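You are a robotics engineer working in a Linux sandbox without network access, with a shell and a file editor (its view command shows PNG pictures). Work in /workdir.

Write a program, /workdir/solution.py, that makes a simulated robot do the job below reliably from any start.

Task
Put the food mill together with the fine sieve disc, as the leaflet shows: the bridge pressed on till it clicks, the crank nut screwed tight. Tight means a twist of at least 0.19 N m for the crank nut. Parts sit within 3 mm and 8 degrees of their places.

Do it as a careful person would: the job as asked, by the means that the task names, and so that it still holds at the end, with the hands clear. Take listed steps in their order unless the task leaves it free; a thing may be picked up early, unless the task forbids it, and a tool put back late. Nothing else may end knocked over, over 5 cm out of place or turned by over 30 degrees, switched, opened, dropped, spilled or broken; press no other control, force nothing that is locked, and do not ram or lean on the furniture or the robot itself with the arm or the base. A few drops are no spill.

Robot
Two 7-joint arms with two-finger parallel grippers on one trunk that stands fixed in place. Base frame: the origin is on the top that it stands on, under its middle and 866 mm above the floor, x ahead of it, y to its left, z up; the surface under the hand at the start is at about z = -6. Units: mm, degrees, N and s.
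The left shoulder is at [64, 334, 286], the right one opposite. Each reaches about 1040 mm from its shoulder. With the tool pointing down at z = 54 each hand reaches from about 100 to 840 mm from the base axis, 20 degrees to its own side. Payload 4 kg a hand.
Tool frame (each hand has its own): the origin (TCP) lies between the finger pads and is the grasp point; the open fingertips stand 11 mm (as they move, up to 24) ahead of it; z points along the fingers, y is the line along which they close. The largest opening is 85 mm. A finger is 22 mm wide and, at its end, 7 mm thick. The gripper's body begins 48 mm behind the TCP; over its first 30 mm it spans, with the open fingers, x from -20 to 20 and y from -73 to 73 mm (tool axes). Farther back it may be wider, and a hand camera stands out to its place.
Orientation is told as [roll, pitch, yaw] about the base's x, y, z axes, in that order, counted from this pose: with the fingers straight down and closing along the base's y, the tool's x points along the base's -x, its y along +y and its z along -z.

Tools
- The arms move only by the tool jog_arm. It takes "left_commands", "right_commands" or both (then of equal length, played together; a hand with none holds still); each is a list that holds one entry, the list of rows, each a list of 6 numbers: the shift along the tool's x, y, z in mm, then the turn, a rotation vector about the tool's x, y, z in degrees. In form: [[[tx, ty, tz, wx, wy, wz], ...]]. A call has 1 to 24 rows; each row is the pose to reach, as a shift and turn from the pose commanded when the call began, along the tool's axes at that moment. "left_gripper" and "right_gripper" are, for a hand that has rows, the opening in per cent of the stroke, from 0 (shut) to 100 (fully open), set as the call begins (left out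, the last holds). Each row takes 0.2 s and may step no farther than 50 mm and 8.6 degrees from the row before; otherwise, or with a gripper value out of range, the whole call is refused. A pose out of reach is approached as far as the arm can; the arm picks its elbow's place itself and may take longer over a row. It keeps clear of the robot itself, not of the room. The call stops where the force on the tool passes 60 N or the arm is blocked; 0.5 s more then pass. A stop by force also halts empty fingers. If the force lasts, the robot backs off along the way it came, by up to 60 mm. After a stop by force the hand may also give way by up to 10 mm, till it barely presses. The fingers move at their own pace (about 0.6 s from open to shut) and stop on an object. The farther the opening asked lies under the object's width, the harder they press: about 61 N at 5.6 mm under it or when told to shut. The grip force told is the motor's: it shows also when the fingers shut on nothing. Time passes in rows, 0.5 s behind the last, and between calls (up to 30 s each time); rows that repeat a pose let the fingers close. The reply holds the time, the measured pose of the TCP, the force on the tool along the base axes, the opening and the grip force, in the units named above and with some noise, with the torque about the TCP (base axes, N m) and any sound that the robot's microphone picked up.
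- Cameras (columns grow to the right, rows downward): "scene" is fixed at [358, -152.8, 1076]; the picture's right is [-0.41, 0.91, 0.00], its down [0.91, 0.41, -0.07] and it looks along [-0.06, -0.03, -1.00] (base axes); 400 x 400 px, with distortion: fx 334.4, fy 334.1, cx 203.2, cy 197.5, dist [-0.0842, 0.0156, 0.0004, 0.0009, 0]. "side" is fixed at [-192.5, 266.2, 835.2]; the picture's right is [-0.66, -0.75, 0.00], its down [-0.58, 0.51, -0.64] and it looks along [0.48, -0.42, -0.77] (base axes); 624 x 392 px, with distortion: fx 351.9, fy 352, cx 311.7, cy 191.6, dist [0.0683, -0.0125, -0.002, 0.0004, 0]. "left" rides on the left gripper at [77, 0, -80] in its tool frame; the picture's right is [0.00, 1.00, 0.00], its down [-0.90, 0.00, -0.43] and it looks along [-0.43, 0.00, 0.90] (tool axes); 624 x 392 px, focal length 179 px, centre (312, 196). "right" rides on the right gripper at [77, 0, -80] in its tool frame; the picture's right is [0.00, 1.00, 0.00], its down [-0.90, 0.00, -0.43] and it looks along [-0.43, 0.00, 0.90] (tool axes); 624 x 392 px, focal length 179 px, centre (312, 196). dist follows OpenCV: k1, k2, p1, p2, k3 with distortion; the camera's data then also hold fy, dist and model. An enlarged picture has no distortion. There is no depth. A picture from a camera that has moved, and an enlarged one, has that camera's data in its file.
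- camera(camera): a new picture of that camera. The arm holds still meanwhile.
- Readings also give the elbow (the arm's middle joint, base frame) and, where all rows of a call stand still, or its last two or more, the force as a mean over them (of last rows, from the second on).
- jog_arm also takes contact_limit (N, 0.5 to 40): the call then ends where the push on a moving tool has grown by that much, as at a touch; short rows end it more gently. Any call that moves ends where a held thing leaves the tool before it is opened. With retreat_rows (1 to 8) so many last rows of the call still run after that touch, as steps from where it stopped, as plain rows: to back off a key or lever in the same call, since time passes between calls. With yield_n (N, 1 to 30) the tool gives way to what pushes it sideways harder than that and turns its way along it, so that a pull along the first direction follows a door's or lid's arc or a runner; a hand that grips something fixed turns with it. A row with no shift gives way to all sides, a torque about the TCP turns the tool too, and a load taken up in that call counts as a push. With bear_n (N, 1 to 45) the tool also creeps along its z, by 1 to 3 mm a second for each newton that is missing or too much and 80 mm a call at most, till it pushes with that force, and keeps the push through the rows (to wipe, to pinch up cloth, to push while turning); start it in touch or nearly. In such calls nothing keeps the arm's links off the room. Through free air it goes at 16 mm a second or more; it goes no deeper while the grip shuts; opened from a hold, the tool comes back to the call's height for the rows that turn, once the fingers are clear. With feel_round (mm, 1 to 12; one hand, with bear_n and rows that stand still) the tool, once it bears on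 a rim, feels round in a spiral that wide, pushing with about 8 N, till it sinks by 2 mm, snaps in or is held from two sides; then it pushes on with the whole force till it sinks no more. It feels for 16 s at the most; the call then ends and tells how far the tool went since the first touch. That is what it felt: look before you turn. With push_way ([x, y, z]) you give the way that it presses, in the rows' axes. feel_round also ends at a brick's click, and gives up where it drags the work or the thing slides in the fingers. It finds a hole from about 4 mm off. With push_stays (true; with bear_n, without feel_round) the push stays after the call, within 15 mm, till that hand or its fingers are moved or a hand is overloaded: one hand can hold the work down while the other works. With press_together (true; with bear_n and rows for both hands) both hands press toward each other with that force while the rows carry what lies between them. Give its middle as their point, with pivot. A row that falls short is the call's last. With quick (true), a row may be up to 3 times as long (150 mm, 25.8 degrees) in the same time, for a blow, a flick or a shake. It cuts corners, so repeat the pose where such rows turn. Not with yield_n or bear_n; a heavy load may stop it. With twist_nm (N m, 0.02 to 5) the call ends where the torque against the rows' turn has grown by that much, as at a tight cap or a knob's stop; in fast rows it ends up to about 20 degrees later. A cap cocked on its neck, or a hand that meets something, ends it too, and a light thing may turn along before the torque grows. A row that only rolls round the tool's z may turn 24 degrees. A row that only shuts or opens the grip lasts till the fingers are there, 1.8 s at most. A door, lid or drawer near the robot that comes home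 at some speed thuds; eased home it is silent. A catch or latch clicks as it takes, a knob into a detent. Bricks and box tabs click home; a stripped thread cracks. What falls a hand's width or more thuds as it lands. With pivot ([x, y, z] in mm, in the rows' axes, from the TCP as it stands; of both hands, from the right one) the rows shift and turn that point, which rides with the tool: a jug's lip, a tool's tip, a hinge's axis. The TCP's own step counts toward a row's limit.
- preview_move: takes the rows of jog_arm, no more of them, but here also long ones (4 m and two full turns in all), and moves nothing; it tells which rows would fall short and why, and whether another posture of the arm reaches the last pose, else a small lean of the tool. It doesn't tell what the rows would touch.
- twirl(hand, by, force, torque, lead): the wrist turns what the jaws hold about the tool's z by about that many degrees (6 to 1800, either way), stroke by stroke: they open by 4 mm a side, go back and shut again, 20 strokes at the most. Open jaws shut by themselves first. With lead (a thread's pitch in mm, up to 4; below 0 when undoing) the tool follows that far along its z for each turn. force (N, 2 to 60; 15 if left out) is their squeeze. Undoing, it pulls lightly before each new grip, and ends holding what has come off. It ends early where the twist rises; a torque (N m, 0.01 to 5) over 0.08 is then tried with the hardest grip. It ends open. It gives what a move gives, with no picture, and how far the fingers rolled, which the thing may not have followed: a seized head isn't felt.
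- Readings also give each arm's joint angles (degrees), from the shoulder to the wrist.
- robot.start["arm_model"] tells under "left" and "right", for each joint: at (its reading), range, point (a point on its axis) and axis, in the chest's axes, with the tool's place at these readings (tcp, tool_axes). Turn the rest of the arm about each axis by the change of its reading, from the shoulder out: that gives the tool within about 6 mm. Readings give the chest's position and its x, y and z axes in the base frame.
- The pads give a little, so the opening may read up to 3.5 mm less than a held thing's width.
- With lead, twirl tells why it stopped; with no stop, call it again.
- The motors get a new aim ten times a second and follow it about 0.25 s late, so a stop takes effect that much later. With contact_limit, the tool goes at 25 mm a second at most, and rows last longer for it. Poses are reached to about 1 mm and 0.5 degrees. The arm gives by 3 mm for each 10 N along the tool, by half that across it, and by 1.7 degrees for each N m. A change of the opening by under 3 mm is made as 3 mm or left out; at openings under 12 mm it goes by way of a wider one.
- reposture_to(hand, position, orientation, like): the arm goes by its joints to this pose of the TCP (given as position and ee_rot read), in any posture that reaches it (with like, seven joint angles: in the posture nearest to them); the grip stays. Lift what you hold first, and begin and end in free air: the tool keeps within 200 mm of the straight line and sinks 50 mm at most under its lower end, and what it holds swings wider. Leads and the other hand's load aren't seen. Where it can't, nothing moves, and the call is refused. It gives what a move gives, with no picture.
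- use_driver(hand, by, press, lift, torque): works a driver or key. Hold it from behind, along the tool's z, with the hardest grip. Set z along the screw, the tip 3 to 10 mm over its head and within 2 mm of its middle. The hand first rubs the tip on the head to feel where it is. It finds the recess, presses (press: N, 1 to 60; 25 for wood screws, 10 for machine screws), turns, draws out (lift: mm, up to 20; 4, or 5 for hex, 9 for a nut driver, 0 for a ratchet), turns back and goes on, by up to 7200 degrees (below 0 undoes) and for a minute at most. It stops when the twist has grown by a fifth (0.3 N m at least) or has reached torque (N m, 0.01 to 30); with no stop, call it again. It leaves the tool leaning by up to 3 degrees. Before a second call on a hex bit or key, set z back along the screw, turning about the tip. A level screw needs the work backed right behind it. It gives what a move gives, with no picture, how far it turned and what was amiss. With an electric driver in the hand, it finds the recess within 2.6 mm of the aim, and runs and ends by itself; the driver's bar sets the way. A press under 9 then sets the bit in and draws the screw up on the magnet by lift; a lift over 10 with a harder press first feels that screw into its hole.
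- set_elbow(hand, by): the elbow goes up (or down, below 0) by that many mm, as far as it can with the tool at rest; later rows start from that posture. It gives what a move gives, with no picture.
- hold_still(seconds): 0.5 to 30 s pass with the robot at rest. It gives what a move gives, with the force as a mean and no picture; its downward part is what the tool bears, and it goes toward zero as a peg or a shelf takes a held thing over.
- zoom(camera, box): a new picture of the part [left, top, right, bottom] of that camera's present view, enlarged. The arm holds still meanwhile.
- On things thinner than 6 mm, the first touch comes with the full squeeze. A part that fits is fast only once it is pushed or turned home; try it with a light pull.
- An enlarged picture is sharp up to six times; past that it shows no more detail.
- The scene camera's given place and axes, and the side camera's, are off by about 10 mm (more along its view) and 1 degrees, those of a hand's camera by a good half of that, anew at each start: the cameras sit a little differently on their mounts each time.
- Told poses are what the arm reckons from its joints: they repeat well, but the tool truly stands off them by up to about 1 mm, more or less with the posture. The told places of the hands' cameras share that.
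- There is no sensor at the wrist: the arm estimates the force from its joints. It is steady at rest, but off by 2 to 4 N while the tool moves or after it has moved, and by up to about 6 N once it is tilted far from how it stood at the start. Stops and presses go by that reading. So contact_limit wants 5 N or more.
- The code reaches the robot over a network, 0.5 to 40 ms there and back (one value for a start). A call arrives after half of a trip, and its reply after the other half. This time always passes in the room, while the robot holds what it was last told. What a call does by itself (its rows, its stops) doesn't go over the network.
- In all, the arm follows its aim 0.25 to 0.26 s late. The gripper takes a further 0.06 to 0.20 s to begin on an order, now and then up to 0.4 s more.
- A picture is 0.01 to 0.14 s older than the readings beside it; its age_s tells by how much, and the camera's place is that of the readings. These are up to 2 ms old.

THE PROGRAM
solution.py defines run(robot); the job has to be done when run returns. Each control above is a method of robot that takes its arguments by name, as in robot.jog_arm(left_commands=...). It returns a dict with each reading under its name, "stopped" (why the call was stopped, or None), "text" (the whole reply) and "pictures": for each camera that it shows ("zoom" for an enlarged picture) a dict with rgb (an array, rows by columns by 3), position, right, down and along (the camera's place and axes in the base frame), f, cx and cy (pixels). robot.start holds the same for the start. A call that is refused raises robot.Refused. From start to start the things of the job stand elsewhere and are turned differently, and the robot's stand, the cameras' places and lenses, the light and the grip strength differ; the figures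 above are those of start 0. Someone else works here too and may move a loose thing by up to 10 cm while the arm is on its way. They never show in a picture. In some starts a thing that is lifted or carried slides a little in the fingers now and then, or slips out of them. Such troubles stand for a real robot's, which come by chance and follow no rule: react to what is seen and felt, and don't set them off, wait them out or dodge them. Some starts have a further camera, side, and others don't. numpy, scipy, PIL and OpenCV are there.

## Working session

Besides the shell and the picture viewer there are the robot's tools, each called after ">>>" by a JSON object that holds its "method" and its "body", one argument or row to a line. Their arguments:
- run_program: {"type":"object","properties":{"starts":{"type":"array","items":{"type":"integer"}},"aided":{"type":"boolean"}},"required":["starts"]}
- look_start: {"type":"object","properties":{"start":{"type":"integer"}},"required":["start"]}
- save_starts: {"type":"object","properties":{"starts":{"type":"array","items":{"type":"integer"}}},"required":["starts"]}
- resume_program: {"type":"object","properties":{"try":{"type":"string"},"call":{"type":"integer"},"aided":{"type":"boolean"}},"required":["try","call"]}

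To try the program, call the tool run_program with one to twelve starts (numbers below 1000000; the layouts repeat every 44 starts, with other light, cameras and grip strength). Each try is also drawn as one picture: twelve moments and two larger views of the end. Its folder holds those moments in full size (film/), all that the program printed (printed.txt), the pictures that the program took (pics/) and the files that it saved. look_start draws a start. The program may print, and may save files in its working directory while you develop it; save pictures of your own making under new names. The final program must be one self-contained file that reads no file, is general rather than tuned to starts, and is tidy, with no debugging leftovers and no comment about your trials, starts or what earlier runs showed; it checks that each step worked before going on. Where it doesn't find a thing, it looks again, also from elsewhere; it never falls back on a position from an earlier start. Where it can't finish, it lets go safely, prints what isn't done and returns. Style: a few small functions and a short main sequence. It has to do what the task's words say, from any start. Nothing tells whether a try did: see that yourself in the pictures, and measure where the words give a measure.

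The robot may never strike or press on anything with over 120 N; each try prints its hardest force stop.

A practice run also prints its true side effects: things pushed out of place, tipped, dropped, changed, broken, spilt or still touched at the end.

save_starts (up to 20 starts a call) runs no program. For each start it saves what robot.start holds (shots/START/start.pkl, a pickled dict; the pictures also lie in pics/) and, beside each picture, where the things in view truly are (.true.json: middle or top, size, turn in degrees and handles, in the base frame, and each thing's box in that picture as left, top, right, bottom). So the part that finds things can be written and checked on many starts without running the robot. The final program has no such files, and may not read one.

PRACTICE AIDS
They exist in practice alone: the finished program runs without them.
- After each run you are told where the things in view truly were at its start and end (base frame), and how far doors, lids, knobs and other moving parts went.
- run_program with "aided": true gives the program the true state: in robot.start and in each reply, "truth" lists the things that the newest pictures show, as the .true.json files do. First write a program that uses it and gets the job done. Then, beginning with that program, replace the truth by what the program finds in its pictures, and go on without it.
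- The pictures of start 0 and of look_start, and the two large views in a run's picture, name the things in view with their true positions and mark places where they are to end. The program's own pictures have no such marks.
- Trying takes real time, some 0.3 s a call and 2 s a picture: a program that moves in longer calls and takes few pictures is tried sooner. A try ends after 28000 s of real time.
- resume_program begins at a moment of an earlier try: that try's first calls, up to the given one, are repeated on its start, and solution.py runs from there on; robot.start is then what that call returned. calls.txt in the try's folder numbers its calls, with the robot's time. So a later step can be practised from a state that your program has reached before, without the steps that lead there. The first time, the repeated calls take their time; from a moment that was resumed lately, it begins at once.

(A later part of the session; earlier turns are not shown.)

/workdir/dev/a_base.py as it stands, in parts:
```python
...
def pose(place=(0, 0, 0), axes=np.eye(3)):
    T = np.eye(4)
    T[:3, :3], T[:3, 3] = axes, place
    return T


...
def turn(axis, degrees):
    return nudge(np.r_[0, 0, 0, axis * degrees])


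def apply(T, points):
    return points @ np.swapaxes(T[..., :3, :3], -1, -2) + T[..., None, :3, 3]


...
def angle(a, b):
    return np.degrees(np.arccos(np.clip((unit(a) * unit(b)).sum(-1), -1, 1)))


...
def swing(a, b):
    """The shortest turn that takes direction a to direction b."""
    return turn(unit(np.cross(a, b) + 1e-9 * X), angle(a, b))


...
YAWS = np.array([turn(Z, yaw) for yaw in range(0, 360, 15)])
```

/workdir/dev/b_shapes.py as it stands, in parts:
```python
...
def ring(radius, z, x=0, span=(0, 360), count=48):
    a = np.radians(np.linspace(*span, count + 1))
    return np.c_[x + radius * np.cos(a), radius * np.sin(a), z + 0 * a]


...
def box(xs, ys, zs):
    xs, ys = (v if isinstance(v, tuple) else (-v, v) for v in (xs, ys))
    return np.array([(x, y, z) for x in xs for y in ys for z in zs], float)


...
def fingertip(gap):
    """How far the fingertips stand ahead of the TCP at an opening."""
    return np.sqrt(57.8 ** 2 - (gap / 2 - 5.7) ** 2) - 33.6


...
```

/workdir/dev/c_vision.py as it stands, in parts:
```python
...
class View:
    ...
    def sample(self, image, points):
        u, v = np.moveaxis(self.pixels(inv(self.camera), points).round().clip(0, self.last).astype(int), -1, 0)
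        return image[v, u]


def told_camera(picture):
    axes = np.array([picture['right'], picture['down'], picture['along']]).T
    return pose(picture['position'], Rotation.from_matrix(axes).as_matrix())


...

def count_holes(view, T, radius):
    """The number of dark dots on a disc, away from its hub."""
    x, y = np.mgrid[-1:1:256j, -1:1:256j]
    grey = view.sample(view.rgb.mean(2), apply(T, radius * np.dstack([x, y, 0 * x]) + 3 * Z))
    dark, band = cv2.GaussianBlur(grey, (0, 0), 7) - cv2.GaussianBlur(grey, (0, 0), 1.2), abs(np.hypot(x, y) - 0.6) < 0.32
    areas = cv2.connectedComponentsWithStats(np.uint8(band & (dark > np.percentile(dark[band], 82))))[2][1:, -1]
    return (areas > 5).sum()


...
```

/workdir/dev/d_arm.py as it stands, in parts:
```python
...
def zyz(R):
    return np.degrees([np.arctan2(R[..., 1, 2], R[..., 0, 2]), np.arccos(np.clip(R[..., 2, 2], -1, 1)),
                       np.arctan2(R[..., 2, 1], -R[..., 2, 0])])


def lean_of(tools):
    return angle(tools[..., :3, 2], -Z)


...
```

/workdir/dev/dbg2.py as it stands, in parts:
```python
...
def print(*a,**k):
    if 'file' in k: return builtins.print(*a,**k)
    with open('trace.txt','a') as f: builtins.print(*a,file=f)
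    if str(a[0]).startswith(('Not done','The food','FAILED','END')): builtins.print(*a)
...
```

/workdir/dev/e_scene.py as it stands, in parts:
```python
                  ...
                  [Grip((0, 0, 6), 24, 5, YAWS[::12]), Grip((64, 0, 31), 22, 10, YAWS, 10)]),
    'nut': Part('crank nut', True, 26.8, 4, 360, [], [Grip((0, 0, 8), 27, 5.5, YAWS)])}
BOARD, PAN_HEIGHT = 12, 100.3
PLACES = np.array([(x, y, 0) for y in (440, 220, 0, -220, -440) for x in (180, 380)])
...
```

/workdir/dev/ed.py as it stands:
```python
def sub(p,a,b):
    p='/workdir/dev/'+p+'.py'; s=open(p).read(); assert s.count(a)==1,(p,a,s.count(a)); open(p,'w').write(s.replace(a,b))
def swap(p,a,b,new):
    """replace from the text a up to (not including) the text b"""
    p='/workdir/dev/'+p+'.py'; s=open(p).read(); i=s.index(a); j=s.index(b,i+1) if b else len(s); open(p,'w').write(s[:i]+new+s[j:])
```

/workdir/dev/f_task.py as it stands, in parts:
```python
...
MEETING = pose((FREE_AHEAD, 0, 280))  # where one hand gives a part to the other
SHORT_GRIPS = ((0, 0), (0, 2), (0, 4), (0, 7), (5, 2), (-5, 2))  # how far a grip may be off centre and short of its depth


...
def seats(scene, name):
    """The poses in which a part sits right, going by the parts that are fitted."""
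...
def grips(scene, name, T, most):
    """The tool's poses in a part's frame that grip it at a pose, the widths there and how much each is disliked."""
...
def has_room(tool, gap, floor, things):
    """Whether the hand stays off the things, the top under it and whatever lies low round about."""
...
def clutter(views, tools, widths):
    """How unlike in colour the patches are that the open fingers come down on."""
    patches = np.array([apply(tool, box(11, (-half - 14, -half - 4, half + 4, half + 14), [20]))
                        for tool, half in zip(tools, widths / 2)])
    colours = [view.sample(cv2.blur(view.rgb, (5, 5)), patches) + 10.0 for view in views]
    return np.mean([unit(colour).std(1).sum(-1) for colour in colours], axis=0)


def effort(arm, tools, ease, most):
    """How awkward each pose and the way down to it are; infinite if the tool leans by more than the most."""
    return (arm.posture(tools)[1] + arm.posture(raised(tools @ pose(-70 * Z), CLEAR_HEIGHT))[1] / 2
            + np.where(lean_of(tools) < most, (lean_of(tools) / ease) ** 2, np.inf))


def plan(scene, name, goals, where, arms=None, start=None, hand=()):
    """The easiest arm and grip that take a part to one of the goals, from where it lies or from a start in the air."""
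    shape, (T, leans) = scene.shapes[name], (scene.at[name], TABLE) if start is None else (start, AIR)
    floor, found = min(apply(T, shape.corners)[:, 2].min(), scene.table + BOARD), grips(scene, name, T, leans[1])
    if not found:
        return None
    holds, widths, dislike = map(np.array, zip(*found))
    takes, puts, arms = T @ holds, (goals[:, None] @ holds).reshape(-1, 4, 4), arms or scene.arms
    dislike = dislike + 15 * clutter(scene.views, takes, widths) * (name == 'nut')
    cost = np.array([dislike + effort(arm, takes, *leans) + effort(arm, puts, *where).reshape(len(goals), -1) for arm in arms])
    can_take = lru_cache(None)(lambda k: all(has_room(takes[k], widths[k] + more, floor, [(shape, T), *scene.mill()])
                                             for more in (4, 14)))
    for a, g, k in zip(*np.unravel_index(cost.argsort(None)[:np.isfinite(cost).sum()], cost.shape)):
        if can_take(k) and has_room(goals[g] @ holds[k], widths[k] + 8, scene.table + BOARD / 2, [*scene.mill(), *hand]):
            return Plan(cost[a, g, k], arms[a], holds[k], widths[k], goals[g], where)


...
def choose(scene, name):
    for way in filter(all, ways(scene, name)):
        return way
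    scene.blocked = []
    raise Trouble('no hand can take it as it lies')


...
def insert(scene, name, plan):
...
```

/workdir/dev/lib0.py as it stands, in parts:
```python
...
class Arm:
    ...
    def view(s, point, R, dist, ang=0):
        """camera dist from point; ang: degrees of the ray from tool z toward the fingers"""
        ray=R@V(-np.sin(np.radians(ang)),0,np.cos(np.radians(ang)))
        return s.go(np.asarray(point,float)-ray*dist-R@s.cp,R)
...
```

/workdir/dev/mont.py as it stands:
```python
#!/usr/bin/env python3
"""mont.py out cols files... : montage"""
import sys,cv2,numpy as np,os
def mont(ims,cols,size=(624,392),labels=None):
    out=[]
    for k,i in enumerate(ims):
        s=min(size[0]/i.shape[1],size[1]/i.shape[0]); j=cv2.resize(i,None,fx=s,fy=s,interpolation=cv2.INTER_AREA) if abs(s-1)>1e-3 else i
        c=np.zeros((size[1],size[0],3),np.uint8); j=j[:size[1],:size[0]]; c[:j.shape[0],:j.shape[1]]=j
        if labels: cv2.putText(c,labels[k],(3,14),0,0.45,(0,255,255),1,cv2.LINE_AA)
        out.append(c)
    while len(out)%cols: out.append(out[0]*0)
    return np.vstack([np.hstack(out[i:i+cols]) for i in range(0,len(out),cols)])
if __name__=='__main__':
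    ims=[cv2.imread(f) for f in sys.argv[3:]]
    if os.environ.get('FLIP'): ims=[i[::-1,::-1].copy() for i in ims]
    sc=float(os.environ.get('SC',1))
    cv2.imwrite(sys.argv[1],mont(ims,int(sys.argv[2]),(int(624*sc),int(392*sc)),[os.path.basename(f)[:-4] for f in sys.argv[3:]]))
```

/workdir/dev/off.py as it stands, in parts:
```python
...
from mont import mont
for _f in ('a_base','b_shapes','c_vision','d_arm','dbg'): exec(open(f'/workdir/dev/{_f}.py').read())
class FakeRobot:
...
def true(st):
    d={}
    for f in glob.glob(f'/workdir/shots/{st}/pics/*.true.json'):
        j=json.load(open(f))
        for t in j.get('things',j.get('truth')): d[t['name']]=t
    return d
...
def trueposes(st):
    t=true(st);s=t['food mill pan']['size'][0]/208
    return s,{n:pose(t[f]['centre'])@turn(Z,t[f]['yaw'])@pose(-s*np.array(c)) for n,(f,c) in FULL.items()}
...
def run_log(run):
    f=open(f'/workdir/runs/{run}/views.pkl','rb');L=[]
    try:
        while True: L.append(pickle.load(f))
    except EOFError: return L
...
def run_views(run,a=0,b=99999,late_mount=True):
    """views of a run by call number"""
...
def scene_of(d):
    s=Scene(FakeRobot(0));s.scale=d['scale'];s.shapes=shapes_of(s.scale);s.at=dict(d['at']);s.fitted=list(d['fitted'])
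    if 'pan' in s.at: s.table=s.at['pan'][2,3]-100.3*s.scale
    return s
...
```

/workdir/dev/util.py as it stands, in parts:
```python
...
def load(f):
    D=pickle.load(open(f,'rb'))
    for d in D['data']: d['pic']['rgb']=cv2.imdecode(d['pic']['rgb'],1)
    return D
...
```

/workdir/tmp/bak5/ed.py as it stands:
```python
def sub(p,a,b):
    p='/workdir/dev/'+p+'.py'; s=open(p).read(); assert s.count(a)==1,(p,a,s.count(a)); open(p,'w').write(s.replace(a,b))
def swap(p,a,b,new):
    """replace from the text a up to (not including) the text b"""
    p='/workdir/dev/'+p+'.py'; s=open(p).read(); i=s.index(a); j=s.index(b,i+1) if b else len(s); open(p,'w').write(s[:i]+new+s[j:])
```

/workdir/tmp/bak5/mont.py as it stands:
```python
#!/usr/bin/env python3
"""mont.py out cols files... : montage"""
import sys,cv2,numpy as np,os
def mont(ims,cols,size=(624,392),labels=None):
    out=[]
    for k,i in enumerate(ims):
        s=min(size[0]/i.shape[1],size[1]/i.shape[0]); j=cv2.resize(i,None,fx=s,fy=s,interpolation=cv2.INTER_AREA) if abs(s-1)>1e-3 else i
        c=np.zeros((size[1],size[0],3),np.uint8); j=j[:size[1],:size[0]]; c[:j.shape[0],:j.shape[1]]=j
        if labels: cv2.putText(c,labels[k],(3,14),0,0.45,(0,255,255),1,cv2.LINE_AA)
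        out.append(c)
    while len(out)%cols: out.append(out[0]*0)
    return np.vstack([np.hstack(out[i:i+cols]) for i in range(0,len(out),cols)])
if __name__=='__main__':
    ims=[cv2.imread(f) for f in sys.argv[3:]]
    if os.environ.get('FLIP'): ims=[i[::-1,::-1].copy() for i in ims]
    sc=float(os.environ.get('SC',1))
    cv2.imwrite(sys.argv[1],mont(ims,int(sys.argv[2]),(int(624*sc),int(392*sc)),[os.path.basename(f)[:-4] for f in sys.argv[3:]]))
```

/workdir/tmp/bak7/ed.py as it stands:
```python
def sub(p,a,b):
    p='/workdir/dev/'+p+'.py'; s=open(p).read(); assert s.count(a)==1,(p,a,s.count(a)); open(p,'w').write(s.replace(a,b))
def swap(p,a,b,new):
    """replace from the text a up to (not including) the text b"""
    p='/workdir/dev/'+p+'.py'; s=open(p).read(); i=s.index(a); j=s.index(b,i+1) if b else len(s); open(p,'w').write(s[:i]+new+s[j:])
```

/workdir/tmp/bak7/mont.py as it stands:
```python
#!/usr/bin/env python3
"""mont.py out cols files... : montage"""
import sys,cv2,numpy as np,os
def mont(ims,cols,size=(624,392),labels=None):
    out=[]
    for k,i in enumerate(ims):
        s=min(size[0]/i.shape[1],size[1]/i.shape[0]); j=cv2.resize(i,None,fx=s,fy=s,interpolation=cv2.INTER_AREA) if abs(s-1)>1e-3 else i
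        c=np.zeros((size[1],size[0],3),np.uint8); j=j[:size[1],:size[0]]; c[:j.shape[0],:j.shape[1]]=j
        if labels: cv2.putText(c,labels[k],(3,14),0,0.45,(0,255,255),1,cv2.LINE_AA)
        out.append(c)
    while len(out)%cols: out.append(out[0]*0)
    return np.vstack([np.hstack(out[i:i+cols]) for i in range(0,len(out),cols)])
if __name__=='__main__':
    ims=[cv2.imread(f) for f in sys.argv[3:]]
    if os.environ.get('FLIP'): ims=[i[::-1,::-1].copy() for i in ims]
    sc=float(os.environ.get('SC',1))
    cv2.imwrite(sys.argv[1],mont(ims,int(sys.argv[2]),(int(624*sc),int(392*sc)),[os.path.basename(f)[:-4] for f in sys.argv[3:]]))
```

View /workdir/tmp/m.png

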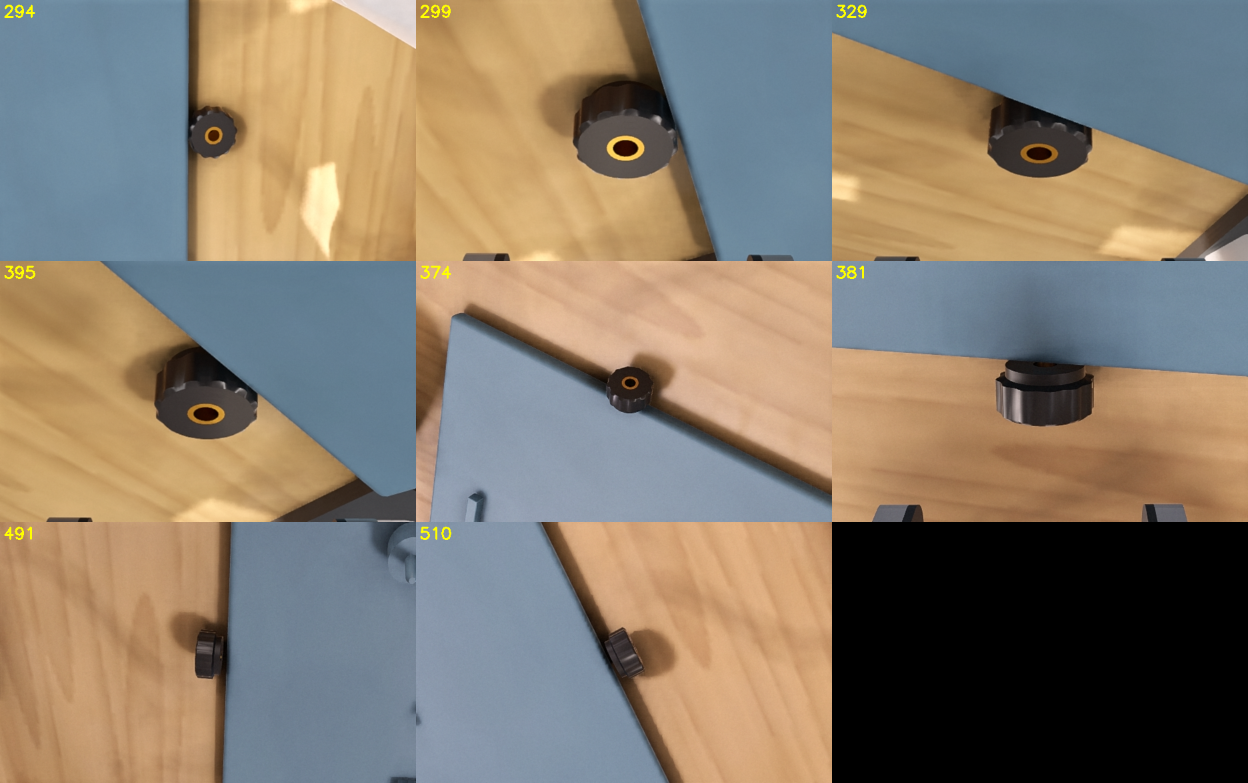

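```bash
cd /workdir && cat tmp/p1.py; python3 - <<'E'
import sys; sys.path.insert(0,'dev')
from off import *
for st in range(44):
    t=true(st); n=t.get('crank nut'); 
    if not n: print(st,'none'); continue
    ds=[]
    for b in ('food mill right board','food mill left board'):
        if b not in t: continue
        b=t[b]; p=(inv(pose(b['centre'])@turn(Z,b['yaw']))@np.r_[n['centre'],1])[:2]; ds.append((abs(p)-np.array(b['size'][:2])/2).max())
    print(st,n['centre'][:2],'tilt',n['tilt'],'edge %.0f'%min(ds),end=' | ' if st%3<2 else '\n')
ims=[]
for run,nos in (('035_start62',(285,294)),('035_start62',(405,416)),('035_start61',(360,374)),('035_start61',(480,491)),('032_start35',None),('035_start83',None)):
    if nos is None:
        k=[int(re.search(r'#(\d+)',l)[1]) for l in open(f'runs/{run}/trace.txt',errors='ignore') if 'measure nut True' in l][0]; nos=(k-14,k)
    V=list(run_views(run,*nos).values())[-3:]
    d=[d for d in run_log(run) if d['no']>nos[1]][0]; sc=scene_of(d)
    g=np.dstack(np.mgrid[50:-50:-.33,50:-50:-.33,:1])+np.r_[sc.at['nut'][:2,3],sc.table+BOARD]
    cols=[v.sample(cv2.blur(v.rgb,(3,3)),g)+20.0 for v in V]
    ratio=np.max([c[...,0]/c[...,2] for c in cols],axis=0)
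    print(run,np.percentile(ratio,[1,10,25,50,75,90,99]))
    ims.append(np.hstack([np.uint8(c-20)[...,::-1] for c in cols]+[np.dstack([np.uint8(80*(ratio>1.15)+80*(ratio>1.25)+80*(ratio>1.35))]*3)]))
cv2.imwrite('tmp/m.png',cv2.resize(np.hstack([np.vstack(ims[:3]),np.vstack(ims[3:])]),None,fx=.55,fy=.55))
E
```

```text
# offline plans over all layouts and odd poses
exec(open('/workdir/dev/off.py').read())
def clutter(v,t,w): return 0
def free_spot(scene,name): return np.r_[scene.at[name][:2,3],scene.table+6]
ONLY=os.environ.get('ONLY')
for st in map(int,sys.argv[1:]):
    s,P=trueposes(st);sc=scene_of(dict(scale=s,at=P,fitted=['pan']));o=[];t0=time.time()
    for name in ('disc','paddle','bridge','crank','nut'):
        T0=P[name];sh=sc.shapes[name];r=[]
        ups={'disc':[Z],'paddle':[unit(np.array([0,-.36,.93])),X,unit(np.array([0,-1,-.5]))],'bridge':[Z,-Z,unit(np.array([0,.5,-1]))],'crank':[Z,Y,-Y,unit(np.array([-.47,0,-.88]))],'nut':[Z,X,-Z]}[name]
        for rest in sh.rests(ups) if ONLY in (None,name) else []:
            sc.at[name]=upright((*T0[:2,3],sc.table+12),heading(T0))@rest
            try: r.append('+'.join('%s%.0f/%.0f%s'%(p.arm.side[0],lean_of(sc.at[name]@p.grip),lean_of(p.goal@p.grip),'' if p.where==SEAT else '>%.0f'%angle(p.goal[:3,2],Z)+('x%.0f c%.0f %s'%(p.grip[0,3],p.cost,p.goal[:3,0].round()) if p.where==AIR else '')) for p in choose(sc,name)))
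            except Trouble: r.append('NONE')
        o.append(name[:3]+' '+','.join(r));sc.at[name]=seats(sc,name)[0];sc.fitted.append(name)
    print(st,crank_heading(sc),*o,'%.0fs'%(time.time()-t0),flush=True)
0 [261.0, -474.0] tilt 0 edge -7 | 1 [224.0, -256.0] tilt 0 edge -11 | 2 [218.0, -376.0] tilt 0 edge 17
3 [197.0, -97.0] tilt 0 edge -20 | 4 [107.0, -181.0] tilt 0 edge 16 | 5 [131.0, -112.0] tilt 0 edge 30
6 [218.0, -303.0] tilt 0 edge -17 | 7 [207.0, -93.0] tilt 90 edge 9 | 8 [268.0, -98.0] tilt 0 edge -55
9 [149.0, -120.0] tilt 0 edge 63 | 10 [118.0, -215.0] tilt 0 edge 27 | 11 [165.0, -133.0] tilt 0 edge -9
12 [183.0, -236.0] tilt 0 edge -24 | 13 [243.0, -130.0] tilt 0 edge -61 | 14 [250.0, -244.0] tilt 0 edge -39
15 [202.0, -127.0] tilt 0 edge -22 | 16 [176.0, -200.0] tilt 0 edge 18 | 17 [242.0, -299.0] tilt 45 edge 11
18 [117.0, -209.0] tilt 43 edge 12 | 19 [173.0, -168.0] tilt 0 edge -35 | 20 [171.0, -300.0] tilt 0 edge 18
21 [79.0, -147.0] tilt 0 edge 56 | 22 [247.0, -315.0] tilt 0 edge -59 | 23 [205.0, -149.0] tilt 0 edge -7
24 [205.0, -266.0] tilt 0 edge -41 | 25 [104.0, -110.0] tilt 0 edge 17 | 26 [101.0, -196.0] tilt 0 edge -3
27 [217.0, -397.0] tilt 0 edge 45 | 28 [213.0, -214.0] tilt 0 edge -30 | 29 [215.0, -350.0] tilt 0 edge -24
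30 [251.0, -146.0] tilt 0 edge -21 | 31 [141.0, -134.0] tilt 0 edge 45 | 32 [156.0, -199.0] tilt 0 edge 39
33 [111.0, -161.0] tilt 0 edge 41 | 34 [240.0, -297.0] tilt 0 edge -24 | 35 [202.0, -324.0] tilt 57 edge 14
36 [275.0, -430.0] tilt 0 edge 25 | 37 [162.0, -203.0] tilt 90 edge 18 | 38 [133.0, -181.0] tilt 0 edge 14
39 [118.0, -192.0] tilt 49 edge 12 | 40 [187.0, -86.0] tilt 20 edge 13 | 41 [288.0, -303.0] tilt 0 edge -24
42 [330.0, -362.0] tilt 0 edge -51 | 43 [189.0, -123.0] tilt 0 edge -57 | 035_start62 [0.74 0.76 0.77 1.69 1.78 1.85 2.03]
035_start62 [0.73 0.74 0.76 1.7  1.78 1.84 2.  ]
035_start61 [0.8  0.83 0.84 1.33 1.67 1.8  1.93]
035_start61 [0.78 0.79 0.79 1.4  1.69 1.79 1.93]Traceback (most recent call last):
  File "<stdin>", line 14, in <module>
IndexError: list index out of range
```

View /workdir/tmp/m.png

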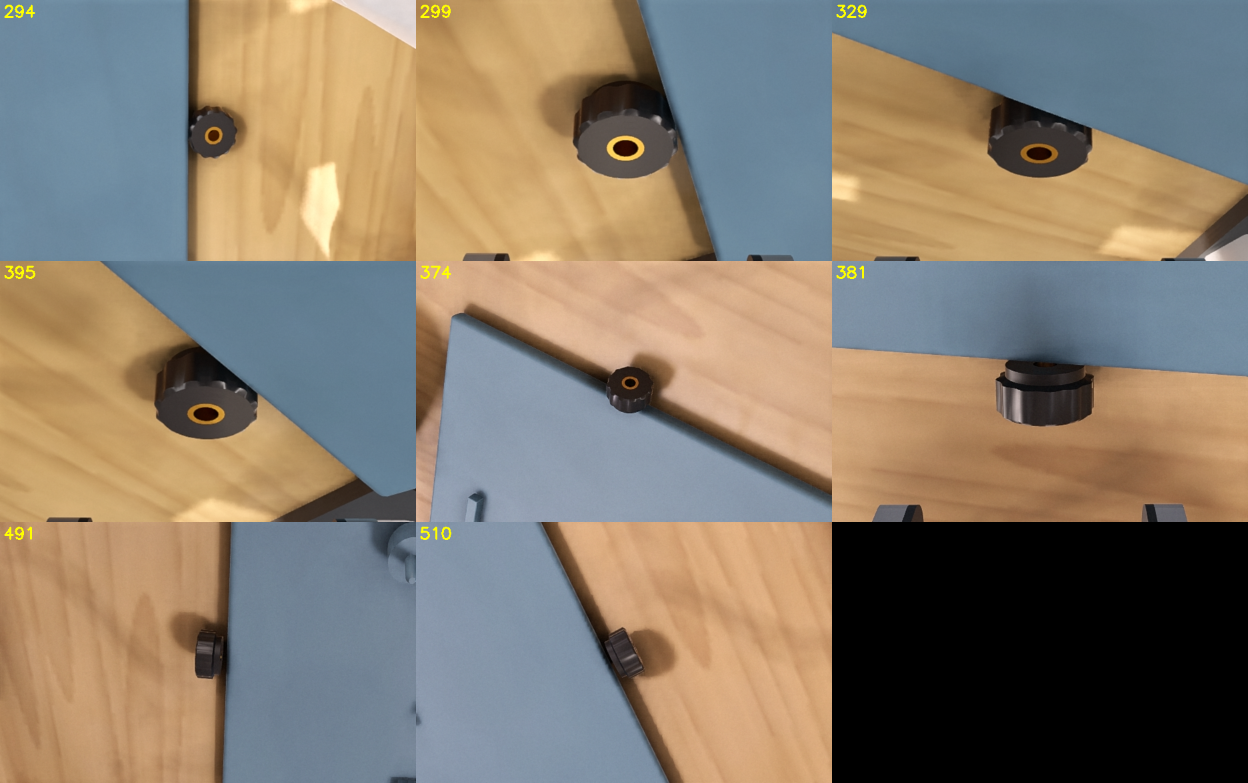

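```bash
cd /workdir && grep -al "measure nut True" runs/*/trace.txt; cat > tmp/n1.py <<'E'
import sys; sys.path.insert(0,'dev')
from off import *
ims=[]
for run,nos in (('035_start62',(285,294)),('035_start61',(360,374)),('035_start61',(480,491)),('031_start37',None),('029_start39',None),('035_start83',None)):
    if nos is None:
        k=[int(re.search(r'#(\d+)',l)[1]) for l in open(f'runs/{run}/trace.txt',errors='ignore') if 'measure nut True' in l]
        if not k: continue
        k=k[0]; nos=(k-14,k)
    V=list(run_views(run,*nos).values())[-3:]
    d=[d for d in run_log(run) if d['no']>nos[1]][0]; sc=scene_of(d)
    g=np.dstack(np.mgrid[50:-50:-.33,50:-50:-.33,:1])+np.r_[sc.at['nut'][:2,3],sc.table+BOARD]
    cols=[v.sample(cv2.blur(v.rgb,(3,3)),g)+20.0 for v in V]
    ratio=np.max([c[...,0]/c[...,2] for c in cols],axis=0)
    print(run,np.percentile(ratio,[1,10,25,50,75,90,99]))
    ims.append(np.hstack([np.uint8(c-20)[...,::-1] for c in cols]+[np.dstack([np.uint8(80*(ratio>1.15)+80*(ratio>1.25)+80*(ratio>1.35))]*3)]))
while len(ims)<6: ims.append(ims[0]*0)
cv2.imwrite('tmp/m.png',cv2.resize(np.hstack([np.vstack(ims[:3]),np.vstack(ims[3:])]),None,fx=.55,fy=.55))
# colours over all shots
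W=[];B=[]
for st in range(44):
    t=true(st); s=pickle.load(open(f'shots/{st}/start.pkl','rb'))
    for k in ('left','right'):
        im=cv2.blur(s['pictures'][k]['rgb'],(5,5))+20.0; M=inv(told_camera(s['pictures'][k])); f=s['pictures'][k]['f']
        for bn in ('food mill right board','food mill left board'):
            b=t.get(bn)
            if not b: continue
            T=pose((*b['centre'][:2],b['foot_top_z'][0]+12))@turn(Z,b['yaw'])
            for L,pts in ((B,ring(90,0,count=20)),(W,ring(230,0,count=40))):
                q=apply(M@T,pts); uv=(q[:,:2]/q[:,2:]*f+(312,196)).astype(int); ok=(q[:,2]>50)&(uv>0).all(1)&(uv<(624,200)).all(1)
                if ok.sum()>8: c=im[uv[ok,1],uv[ok,0]]; L.append(np.percentile(c[:,0]/c[:,2],50 if L is B else 70))
print(np.percentile(B,[0,5,50,95,100]),np.percentile(W,[0,5,10,50,95,100]))
E
python3 tmp/n1.py
```

```text
runs/027_start44/trace.txt
runs/027_start57/trace.txt
runs/028_start51/trace.txt
runs/031_start37/trace.txt
runs/034_start13/trace.txt
runs/035_start61/trace.txt
runs/035_start62/trace.txt
runs/035_start65/trace.txt
runs/035_start83/trace.txt
035_start62 [0.74 0.76 0.77 1.69 1.78 1.85 2.03]
035_start61 [0.8  0.83 0.84 1.33 1.67 1.8  1.93]
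035_start61 [0.78 0.79 0.79 1.4  1.69 1.79 1.93]
031_start37 [0.7  0.71 0.72 1.64 1.69 1.73 1.83]
035_start83 [0.66 0.67 0.67 1.4  1.47 1.53 1.66]Traceback (most recent call last):
  File "/workdir/tmp/n1.py", line 17, in <module>
    cv2.imwrite('tmp/m.png',cv2.resize(np.hstack([np.vstack(ims[:3]),np.vstack(ims[3:])]),None,fx=.55,fy=.55))
                                                  ~~~~~~~~~^^^^^^^^^
    return _nx.concatenate(arrs, 0, dtype=dtype, casting=casting)
           ~~~~~~~~~~~~~~~^^^^^^^^^^^^^^^^^^^^^^^^^^^^^^^^^^^^^^^
ValueError: all the input array dimensions except for the concatenation axis must match exactly, but along dimension 1, the array at index 0 has size 912 and the array at index 1 has size 1216
```

View /workdir/tmp/m.png

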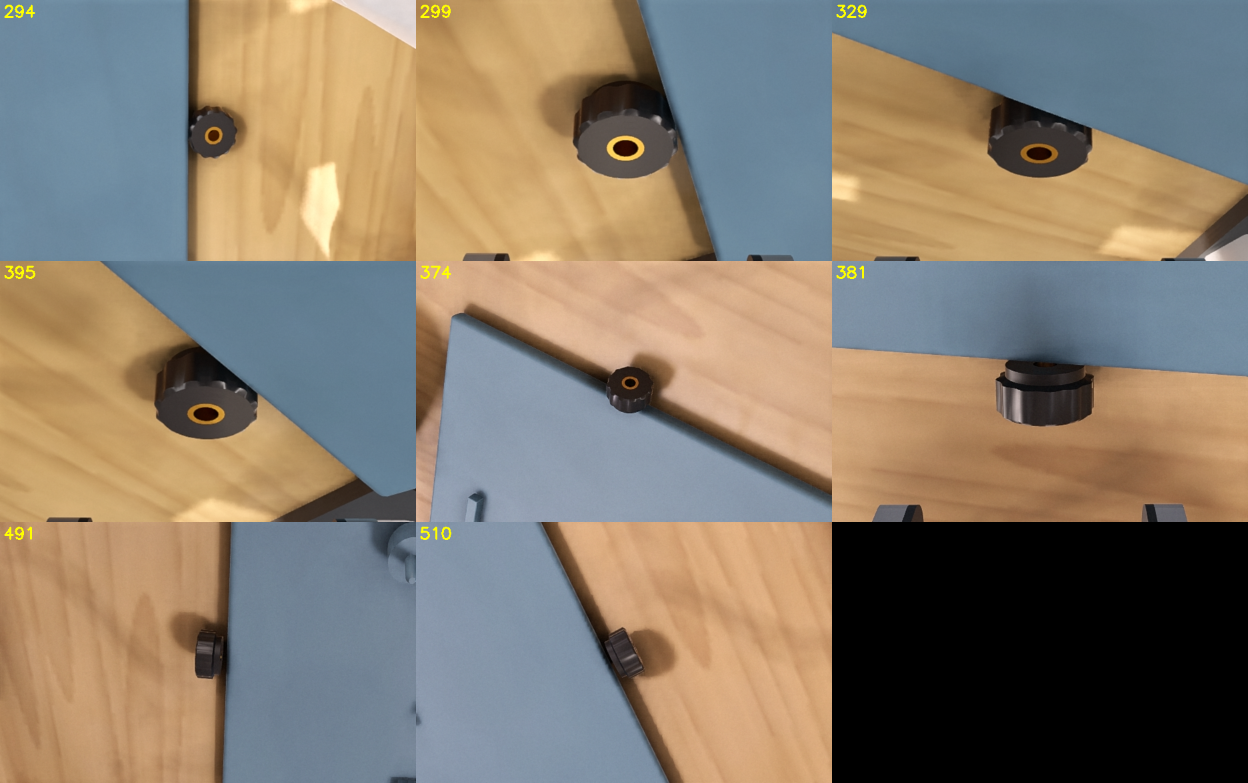

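```bash
cd /workdir && sed -i 's/nos=(k-14,k)/nos=(k-24,k)/; s/V=list(run_views(run,\*nos).values())\[-3:\]/V=list(run_views(run,nos[1]-24,nos[1]).values())[-3:]/' tmp/n1.py && python3 tmp/n1.py
```

```text
035_start62 [0.74 0.76 0.77 1.7  1.78 1.85 2.06]
035_start61 [0.8  0.83 0.84 1.33 1.67 1.8  1.93]
035_start61 [0.78 0.79 0.79 1.4  1.69 1.79 1.93]
031_start37 [0.7  0.71 0.72 1.64 1.69 1.73 1.83]
035_start83 [0.66 0.67 0.67 1.4  1.47 1.53 1.66]
[0.63 0.65 0.76 1.02 1.18] [1.28 1.36 1.42 1.63 1.93 2.31]
```

View /workdir/tmp/m.png

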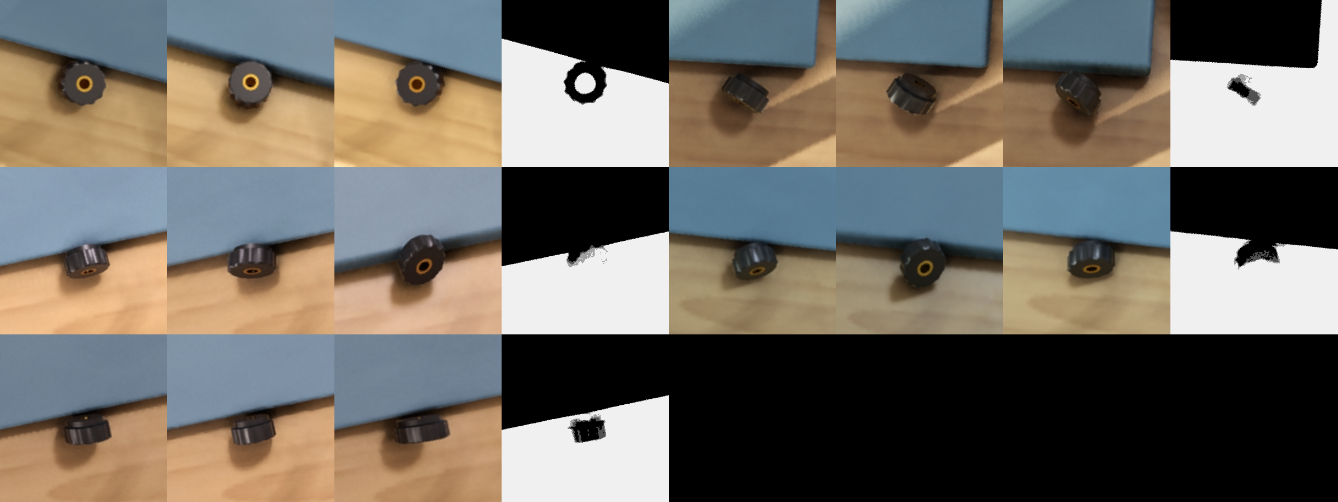

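```bash
cd /workdir && python3 - <<'E'
import sys; sys.path.insert(0,'dev')
from ed import *
swap('f_task','def clutter(','def effort(','''def meet_board(scene, tools, widths):
    """For each grip, whether an open finger would come down on a board instead of beside it."""
    tips = np.array([apply(tool, box(12, (-half - 15, -half - 4, half + 4, half + 15), fingertip(2 * half) - np.arange(0, 20, 3)))
                     for tool, half in zip(tools, widths / 2)])
    top = scene.table + BOARD * scene.scale
    bare = np.any([is_wood(view, tips * (1, 1, 0) + top * Z) for view in scene.views], axis=0)
    return ((tips[..., 2] < top + 1) & ~bare).any(1)


''')
sub('f_task',"""    dislike = dislike + 15 * clutter(scene.views, takes, widths) * (name == 'nut')
""","""    if floor < scene.table + BOARD / 2:
        dislike[meet_board(scene, takes, widths)] = np.inf
""")
sub('c_vision','def count_holes(','''def is_wood(view, points):
    """Whether each point shows the table's wood, the warmer colour in a picture of a thing that lies on it."""
    r, _, b = np.moveaxis(cv2.blur(view.rgb, (3, 3)) + 20.0, -1, 0)
    return view.sample(r / b, points) > 0.65 * np.percentile(r / b, 75)


def count_holes(''')
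sub('e_scene',"[Grip((0, 0, 8), 27, 5.5, YAWS)])}","""
                [Grip((0, 0, 8), 27, 5.5, YAWS), Grip((0, 0, 7), 14, 1.5, turn(X, 90)[None], 5)])}""")
sub('e_scene',"4, 360, [], \n","4, 360, [],\n")
E
cat > tmp/p2.py <<'E'
# offline nut plans at the board's edge
exec(open('/workdir/dev/off.py').read())
def is_wood(view,p): return (abs(apply(inv(BT),p.reshape(-1,3))[:,:2])>BS/2).any(-1).reshape(p.shape[:-1])
def free_spot(scene,name): return np.r_[300,BT[1,3],scene.table+6]
for st in map(int,sys.argv[1:]):
    s,P=trueposes(st);sc=scene_of(dict(scale=s,at=P,fitted=['pan']));sc.views=[0];t0=time.time()
    t=true(st);b=t['food mill right board'];BT=pose((*b['centre'][:2],0))@turn(Z,b['yaw']);BS=np.array(b['size'][:2])
    for name in ('disc','paddle','bridge','crank'): sc.at[name]=seats(sc,name)[0];sc.fitted.append(name)
    p=(inv(BT)@np.r_[t['crank nut']['centre'],1])[:2]; k=(abs(p)-BS/2).argmax(); out=np.eye(3)[k]*np.sign(p[k]); p[k]=BS[k]/2*np.sign(p[k])
    E=BT@pose((*p,sc.table))@swing(X,out+1e-6*Y)   # x outward
    sh=sc.shapes['nut'];r=[]
    for tag,R in dict(flat=pose(),t20=turn(Y,20),t45=turn(Y,45),t65=turn(Y,65),side=turn(Y,90),inw=turn(Y,-90),perp=turn(X,90),diag=turn(Z,35)@turn(Y,90),down=turn(Y,180)).items():
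        c=apply(R,sh.corners); c[:,2]-=(lo:=c[:,2].min()); pts=apply(R,np.r_[sh.corners,sh.points]);pts[:,2]-=lo
        dx=-pts[pts[:,2]<12*s,0].min()+.3
        sc.at['nut']=E@pose((dx,0,-lo))@R; sc.at['nut']=sc.at['nut']@turn(Z,90-zyz(sc.at['nut'])[2]+(np.random.rand()*15 if tag in('flat','down') else 0))
        try: r.append(tag+':'+'+'.join('%s%.0f/%.0f%s%s'%(p.arm.side[0],lean_of(sc.at['nut']@p.grip),lean_of(p.goal@p.grip),'F'*int(p.width<20),'' if p.where==SEAT else '>%.0f'%angle(p.goal[:3,2],Z)) for p in choose(sc,'nut')))
        except Trouble: r.append(tag+':NONE')
    print(st,*r,'%.0fs'%(time.time()-t0),flush=True)
E
nproc; for g in "2 4 7 16" "17 18 20 25" "35 37 38" "39 40 26"; do OMP_NUM_THREADS=1 timeout 560 python3 tmp/p2.py $g & done; wait
```

```text
2
39 flat:r37/37>0 t20:r41/23 t45:r53/8 t65:r58/8 side:r53/18>20 inw:r47/47>90 perp:r38/38F>90 diag:r21/21>90 down:NONE 41s
17 flat:r15/15 t20:l10/30 t45:r19/41>20 t65:r23/17>90 side:r22/23>90 inw:NONE perp:r15/15F>90 diag:l21/21>90 down:NONE 49s
2 flat:r22/23 t20:r17/37>0 t45:r19/41>20 t65:r23/17>90 side:r22/23>90 inw:NONE perp:r23/23F>90 diag:r47/47>90 down:NONE 53s
35 flat:r22/23 t20:r26/45>0 t45:r22/47>20 t65:r29/15>90 side:r30/30>90 inw:NONE perp:r23/23F>90 diag:NONE down:NONE 54s
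40 flat:l0/0 t20:l20/0 t45:l38/8 t65:l50/15 side:l38/52>0 inw:l23/23>90 perp:l15/15>90 diag:r17/17>90 down:NONE 37s
4 flat:r30/30 t20:r41/23 t45:r53/8 t65:r58/8 side:r53/37>0 inw:r40/40>90 perp:r30/30F>90 diag:r21/21>90 down:NONE 35s
18 flat:r37/37>0 t20:r41/23 t45:r53/8 t65:r58/8 side:r53/18>20 inw:r53/53>90 perp:r38/38F>90 diag:NONE down:NONE 41s
37 flat:l22/23 t20:l19/37>0 t45:r21/45>0 t65:r17/56>20 side:r30/30>90 inw:NONE perp:r23/23F>90 diag:r21/21>90 down:NONE 49s
26 flat:r38/38>0 t20:r42/23 t45:r53/8 t65:r58/8 side:r53/18>20 inw:r40/40>90 perp:r45/45F>90 diag:NONE down:NONE 41s
7 flat:l0/0 t20:l13/8 t45:l31/15 t65:l58/8 side:l15/55>20 inw:l23/23>90 perp:r17/17>90 diag:r17/17>90 down:NONE 34s
38 flat:l30/30 t20:r41/23 t45:r53/8 t65:r58/8 side:r53/18>20 inw:r40/40>90 perp:r30/30F>90 diag:r21/21>90 down:NONE 32s
20 flat:r30/30 t20:r32/52>0 t45:r33/56>20 t65:r29/15>90 side:r30/30>90 inw:NONE perp:r30/30F>90 diag:r47/47>90 down:NONE 44s
16 flat:l15/15 t20:r26/45>0 t45:r21/45>0 t65:r17/56>20 side:r17/17>90 inw:NONE perp:l21/21>90 diag:r21/21>90 down:NONE 27s
25 flat:l0/0 t20:l13/8 t45:l24/23 t65:l37/30 side:l54/19>20 inw:l15/15>90 perp:l0/0F>90 diag:l33/41>20 down:NONE 15s
```

```bash
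cd /workdir && python3 - <<'E'
import sys; sys.path.insert(0,'dev')
from ed import *
sub('f_task',"SHORT_GRIPS = ((0, 0), (0, 2), (0, 4), (0, 7), (5, 2), (-5, 2))  # how far a grip may be off centre and short of its depth",
"# how far a grip may be off centre and short of its depth\nSHORT_GRIPS = ((0, 0), (0, 2), (0, 4), (0, 7), (4, 2), (-4, 2), (8, 2), (-8, 2))")
E
cat > tmp/p3.py <<'E'
src=open('/workdir/tmp/p2.py').read().replace("flat=pose(),t20=turn(Y,20),t45=turn(Y,45),t65=turn(Y,65),side=turn(Y,90),","").replace("perp=turn(X,90),","")
exec(src)
T=sc.at['nut'];print(T.round(2))
found=grips(sc,'nut',T,58);holds,widths,dis=map(np.array,zip(*found));takes=T@holds
m=meet_board(sc,takes,widths);room=np.array([has_room(t,w+14,sc.table,[(sh,T)]) and has_room(t,w+4,sc.table,[(sh,T)]) for t,w in zip(takes[~m],widths[~m])])
print(len(m),(~m).sum(),room.sum(),lean_of(takes[~m][room]).round(),[np.isfinite(effort(a,takes[~m][room],*TABLE)).sum() for a in sc.arms])
E
for g in "17 35 26" "20 25"; do OMP_NUM_THREADS=1 timeout 560 python3 tmp/p3.py $g & done; wait
```

```text
20 inw:r52/18>20 diag:r40/40>90 down:NONE 13s
17 inw:r52/18>20 diag:r33/33>90 down:NONE 14s
35 inw:r52/18>20 diag:r40/40>90 down:NONE 13s
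25 inw:r45/25>20 diag:l33/41>20 down:NONE 13s
[[   0.92    0.4     0.    106.84]
 [   0.4    -0.92   -0.   -110.71]
 [   0.      0.     -1.     11.41]
 [   0.      0.      0.      1.  ]]
2880 210 64 [37. 37. 38. 38. 38. 38. 30. 30. 30. 30. 30. 30. 22. 22. 15. 15. 15. 15.  8.  8.  7.  7.  7.  7.  0.  0.  0.  0.  0.  0.  0.  0.  7.  7.  8.  8.  7.  7. 15. 15. 15. 15. 22. 22. 30. 30. 30. 30. 30.
 30. 38. 38. 38. 38. 37. 37. 45. 45. 45. 45. 53. 53. 53. 53.] [np.int64(42), np.int64(10)]
26 inw:r52/18>20 diag:r27/27>90 down:r45/21>135 12s
[[   0.78    0.62    0.     85.37]
 [   0.62   -0.78   -0.   -194.36]
 [   0.      0.     -1.      8.84]
 [   0.      0.      0.      1.  ]]
2880 252 73 [37. 38. 38. 38. 38. 30. 30. 30. 30. 30. 30. 22. 15. 15. 15. 15. 15. 15.  7.  8.  8.  8.  7.  7.  7.  7.  0.  0.  0.  0.  0.  0.  0.  0.  0.  0.  0.  0.  0.  0.  8.  7.  8.  8.  7.  7.  7.  7. 15.
 15. 15. 15. 15. 15. 22. 30. 30. 30. 30. 30. 30. 38. 38. 38. 38. 37. 45. 45. 45. 45. 53. 53. 53.] [np.int64(0), np.int64(6)]
```

```bash
cd /workdir && python3 - <<'E'
import re,glob,numpy as np
np.set_printoptions(precision=1,suppress=True)
out={}
for f in sorted(glob.glob('runs/0[23]*/trace.txt')):
    if int(f[5:8])<27: continue
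    L=open(f,errors='ignore').read().split('\n')
    for i,l in enumerate(L):
        m=re.search(r"plan (\w+) \w+ \('(\w).*lean (\d+).*?', '\[(.*?)\] up\[(.*?)\]",l)
        if not m or i+2>=len(L): continue
        a=re.search(r"still_there %s (\S+) \[(.*?)\]"%m[1],L[i+1]); b=re.search(r"check_load %s (\S+) \[(.*?)\]"%m[1],L[i+2])
        if a and b:
            P,A,B=(np.array(x.split(),float) for x in (m[4],a[2],b[2]))
            if abs(B[2]-A[2]-30)<6: out.setdefault(m[1],[]).append((f[5:16],m[2],m[3],len(m[5].split()),a[1],A-P,B-P-(0,0,30)))
for n,v in out.items():
    d=np.array([[np.linalg.norm(x[-1][:2]),np.linalg.norm((x[-1]-x[-2])[:2]),np.linalg.norm(x[-2])] for x in v])
    print(n,len(v),'median |load-measure| %.2f |load-still| %.2f |still-measure| %.2f'%tuple(np.median(d,0)),d.max(0))
for x in out['nut']: print(*x)
E
```

```text
disc 18 median |load-measure| 251.19 |load-still| 0.50 |still-measure| 251.58 [328.5   1.8 329.5]
paddle 23 median |load-measure| 199.81 |load-still| 0.57 |still-measure| 200.85 [359.9   1.8 360.4]
bridge 17 median |load-measure| 2.57 |load-still| 0.63 |still-measure| 1.26 [283.1   4.7 292.5]
crank 18 median |load-measure| 2.41 |load-still| 0.96 |still-measure| 0.81 [321.2   3.5 331.9]
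nut 14 median |load-measure| 2.88 |load-still| 1.25 |still-measure| 1.86 [430.7   3.9 444.3]
027_start44 r 16 2 0.81 [-129.1 -410.6 -110.2] [-129.2 -410.9 -110. ]
027_start57 l 2 2 0.79 [-137.6 -287.1 -114.4] [-137.9 -285.7 -114.8]
028_start51 l 37 2 0.76 [-45.9  14.4   7.4] [-45.5  14.6   5.2]
028_start51 l 2 2 0.75 [-161.5 -234.5 -108.6] [-163.2 -234.8 -108. ]
031_start37 l 29 2 0.94 [-96.9 -10.5   0.5] [-98.1 -10.8   2.5]
031_start37 l 0 2 0.79 [-143.7 -339.5 -113.7] [-143.3 -340.  -112.8]
034_start13 l 1 2 0.73 [ 0.6 -0.3  0.2] [ 0.9 -1.   0.7]
034_start13 l 1 2 0.77 [0.1 0.1 0. ] [ 0.5 -1.1  1. ]
034_start13 l 8 2 0.58 [ 0.3 -1.2 -0.3] [-1.8 -3.   1.6]
035_start62 r 39 2 0.60 [-2.1  0.6 -0.2] [ 1.5 -0.8  1.1]
035_start62 r 8 2 0.84 [-0.8  1.   0.1] [ 0.  -0.4  1.7]
035_start65 l 9 2 0.72 [-0.2 -0.6  0.1] [ 0.2 -0.2  0.7]
035_start83 r 51 3 0.88 [-1.4  0.1 -0.6] [-1.6 -1.6  3.3]
035_start83 r 2 2 0.77 [ 0.  -0.2  0. ] [ 0.3 -0.8  1.7]
```

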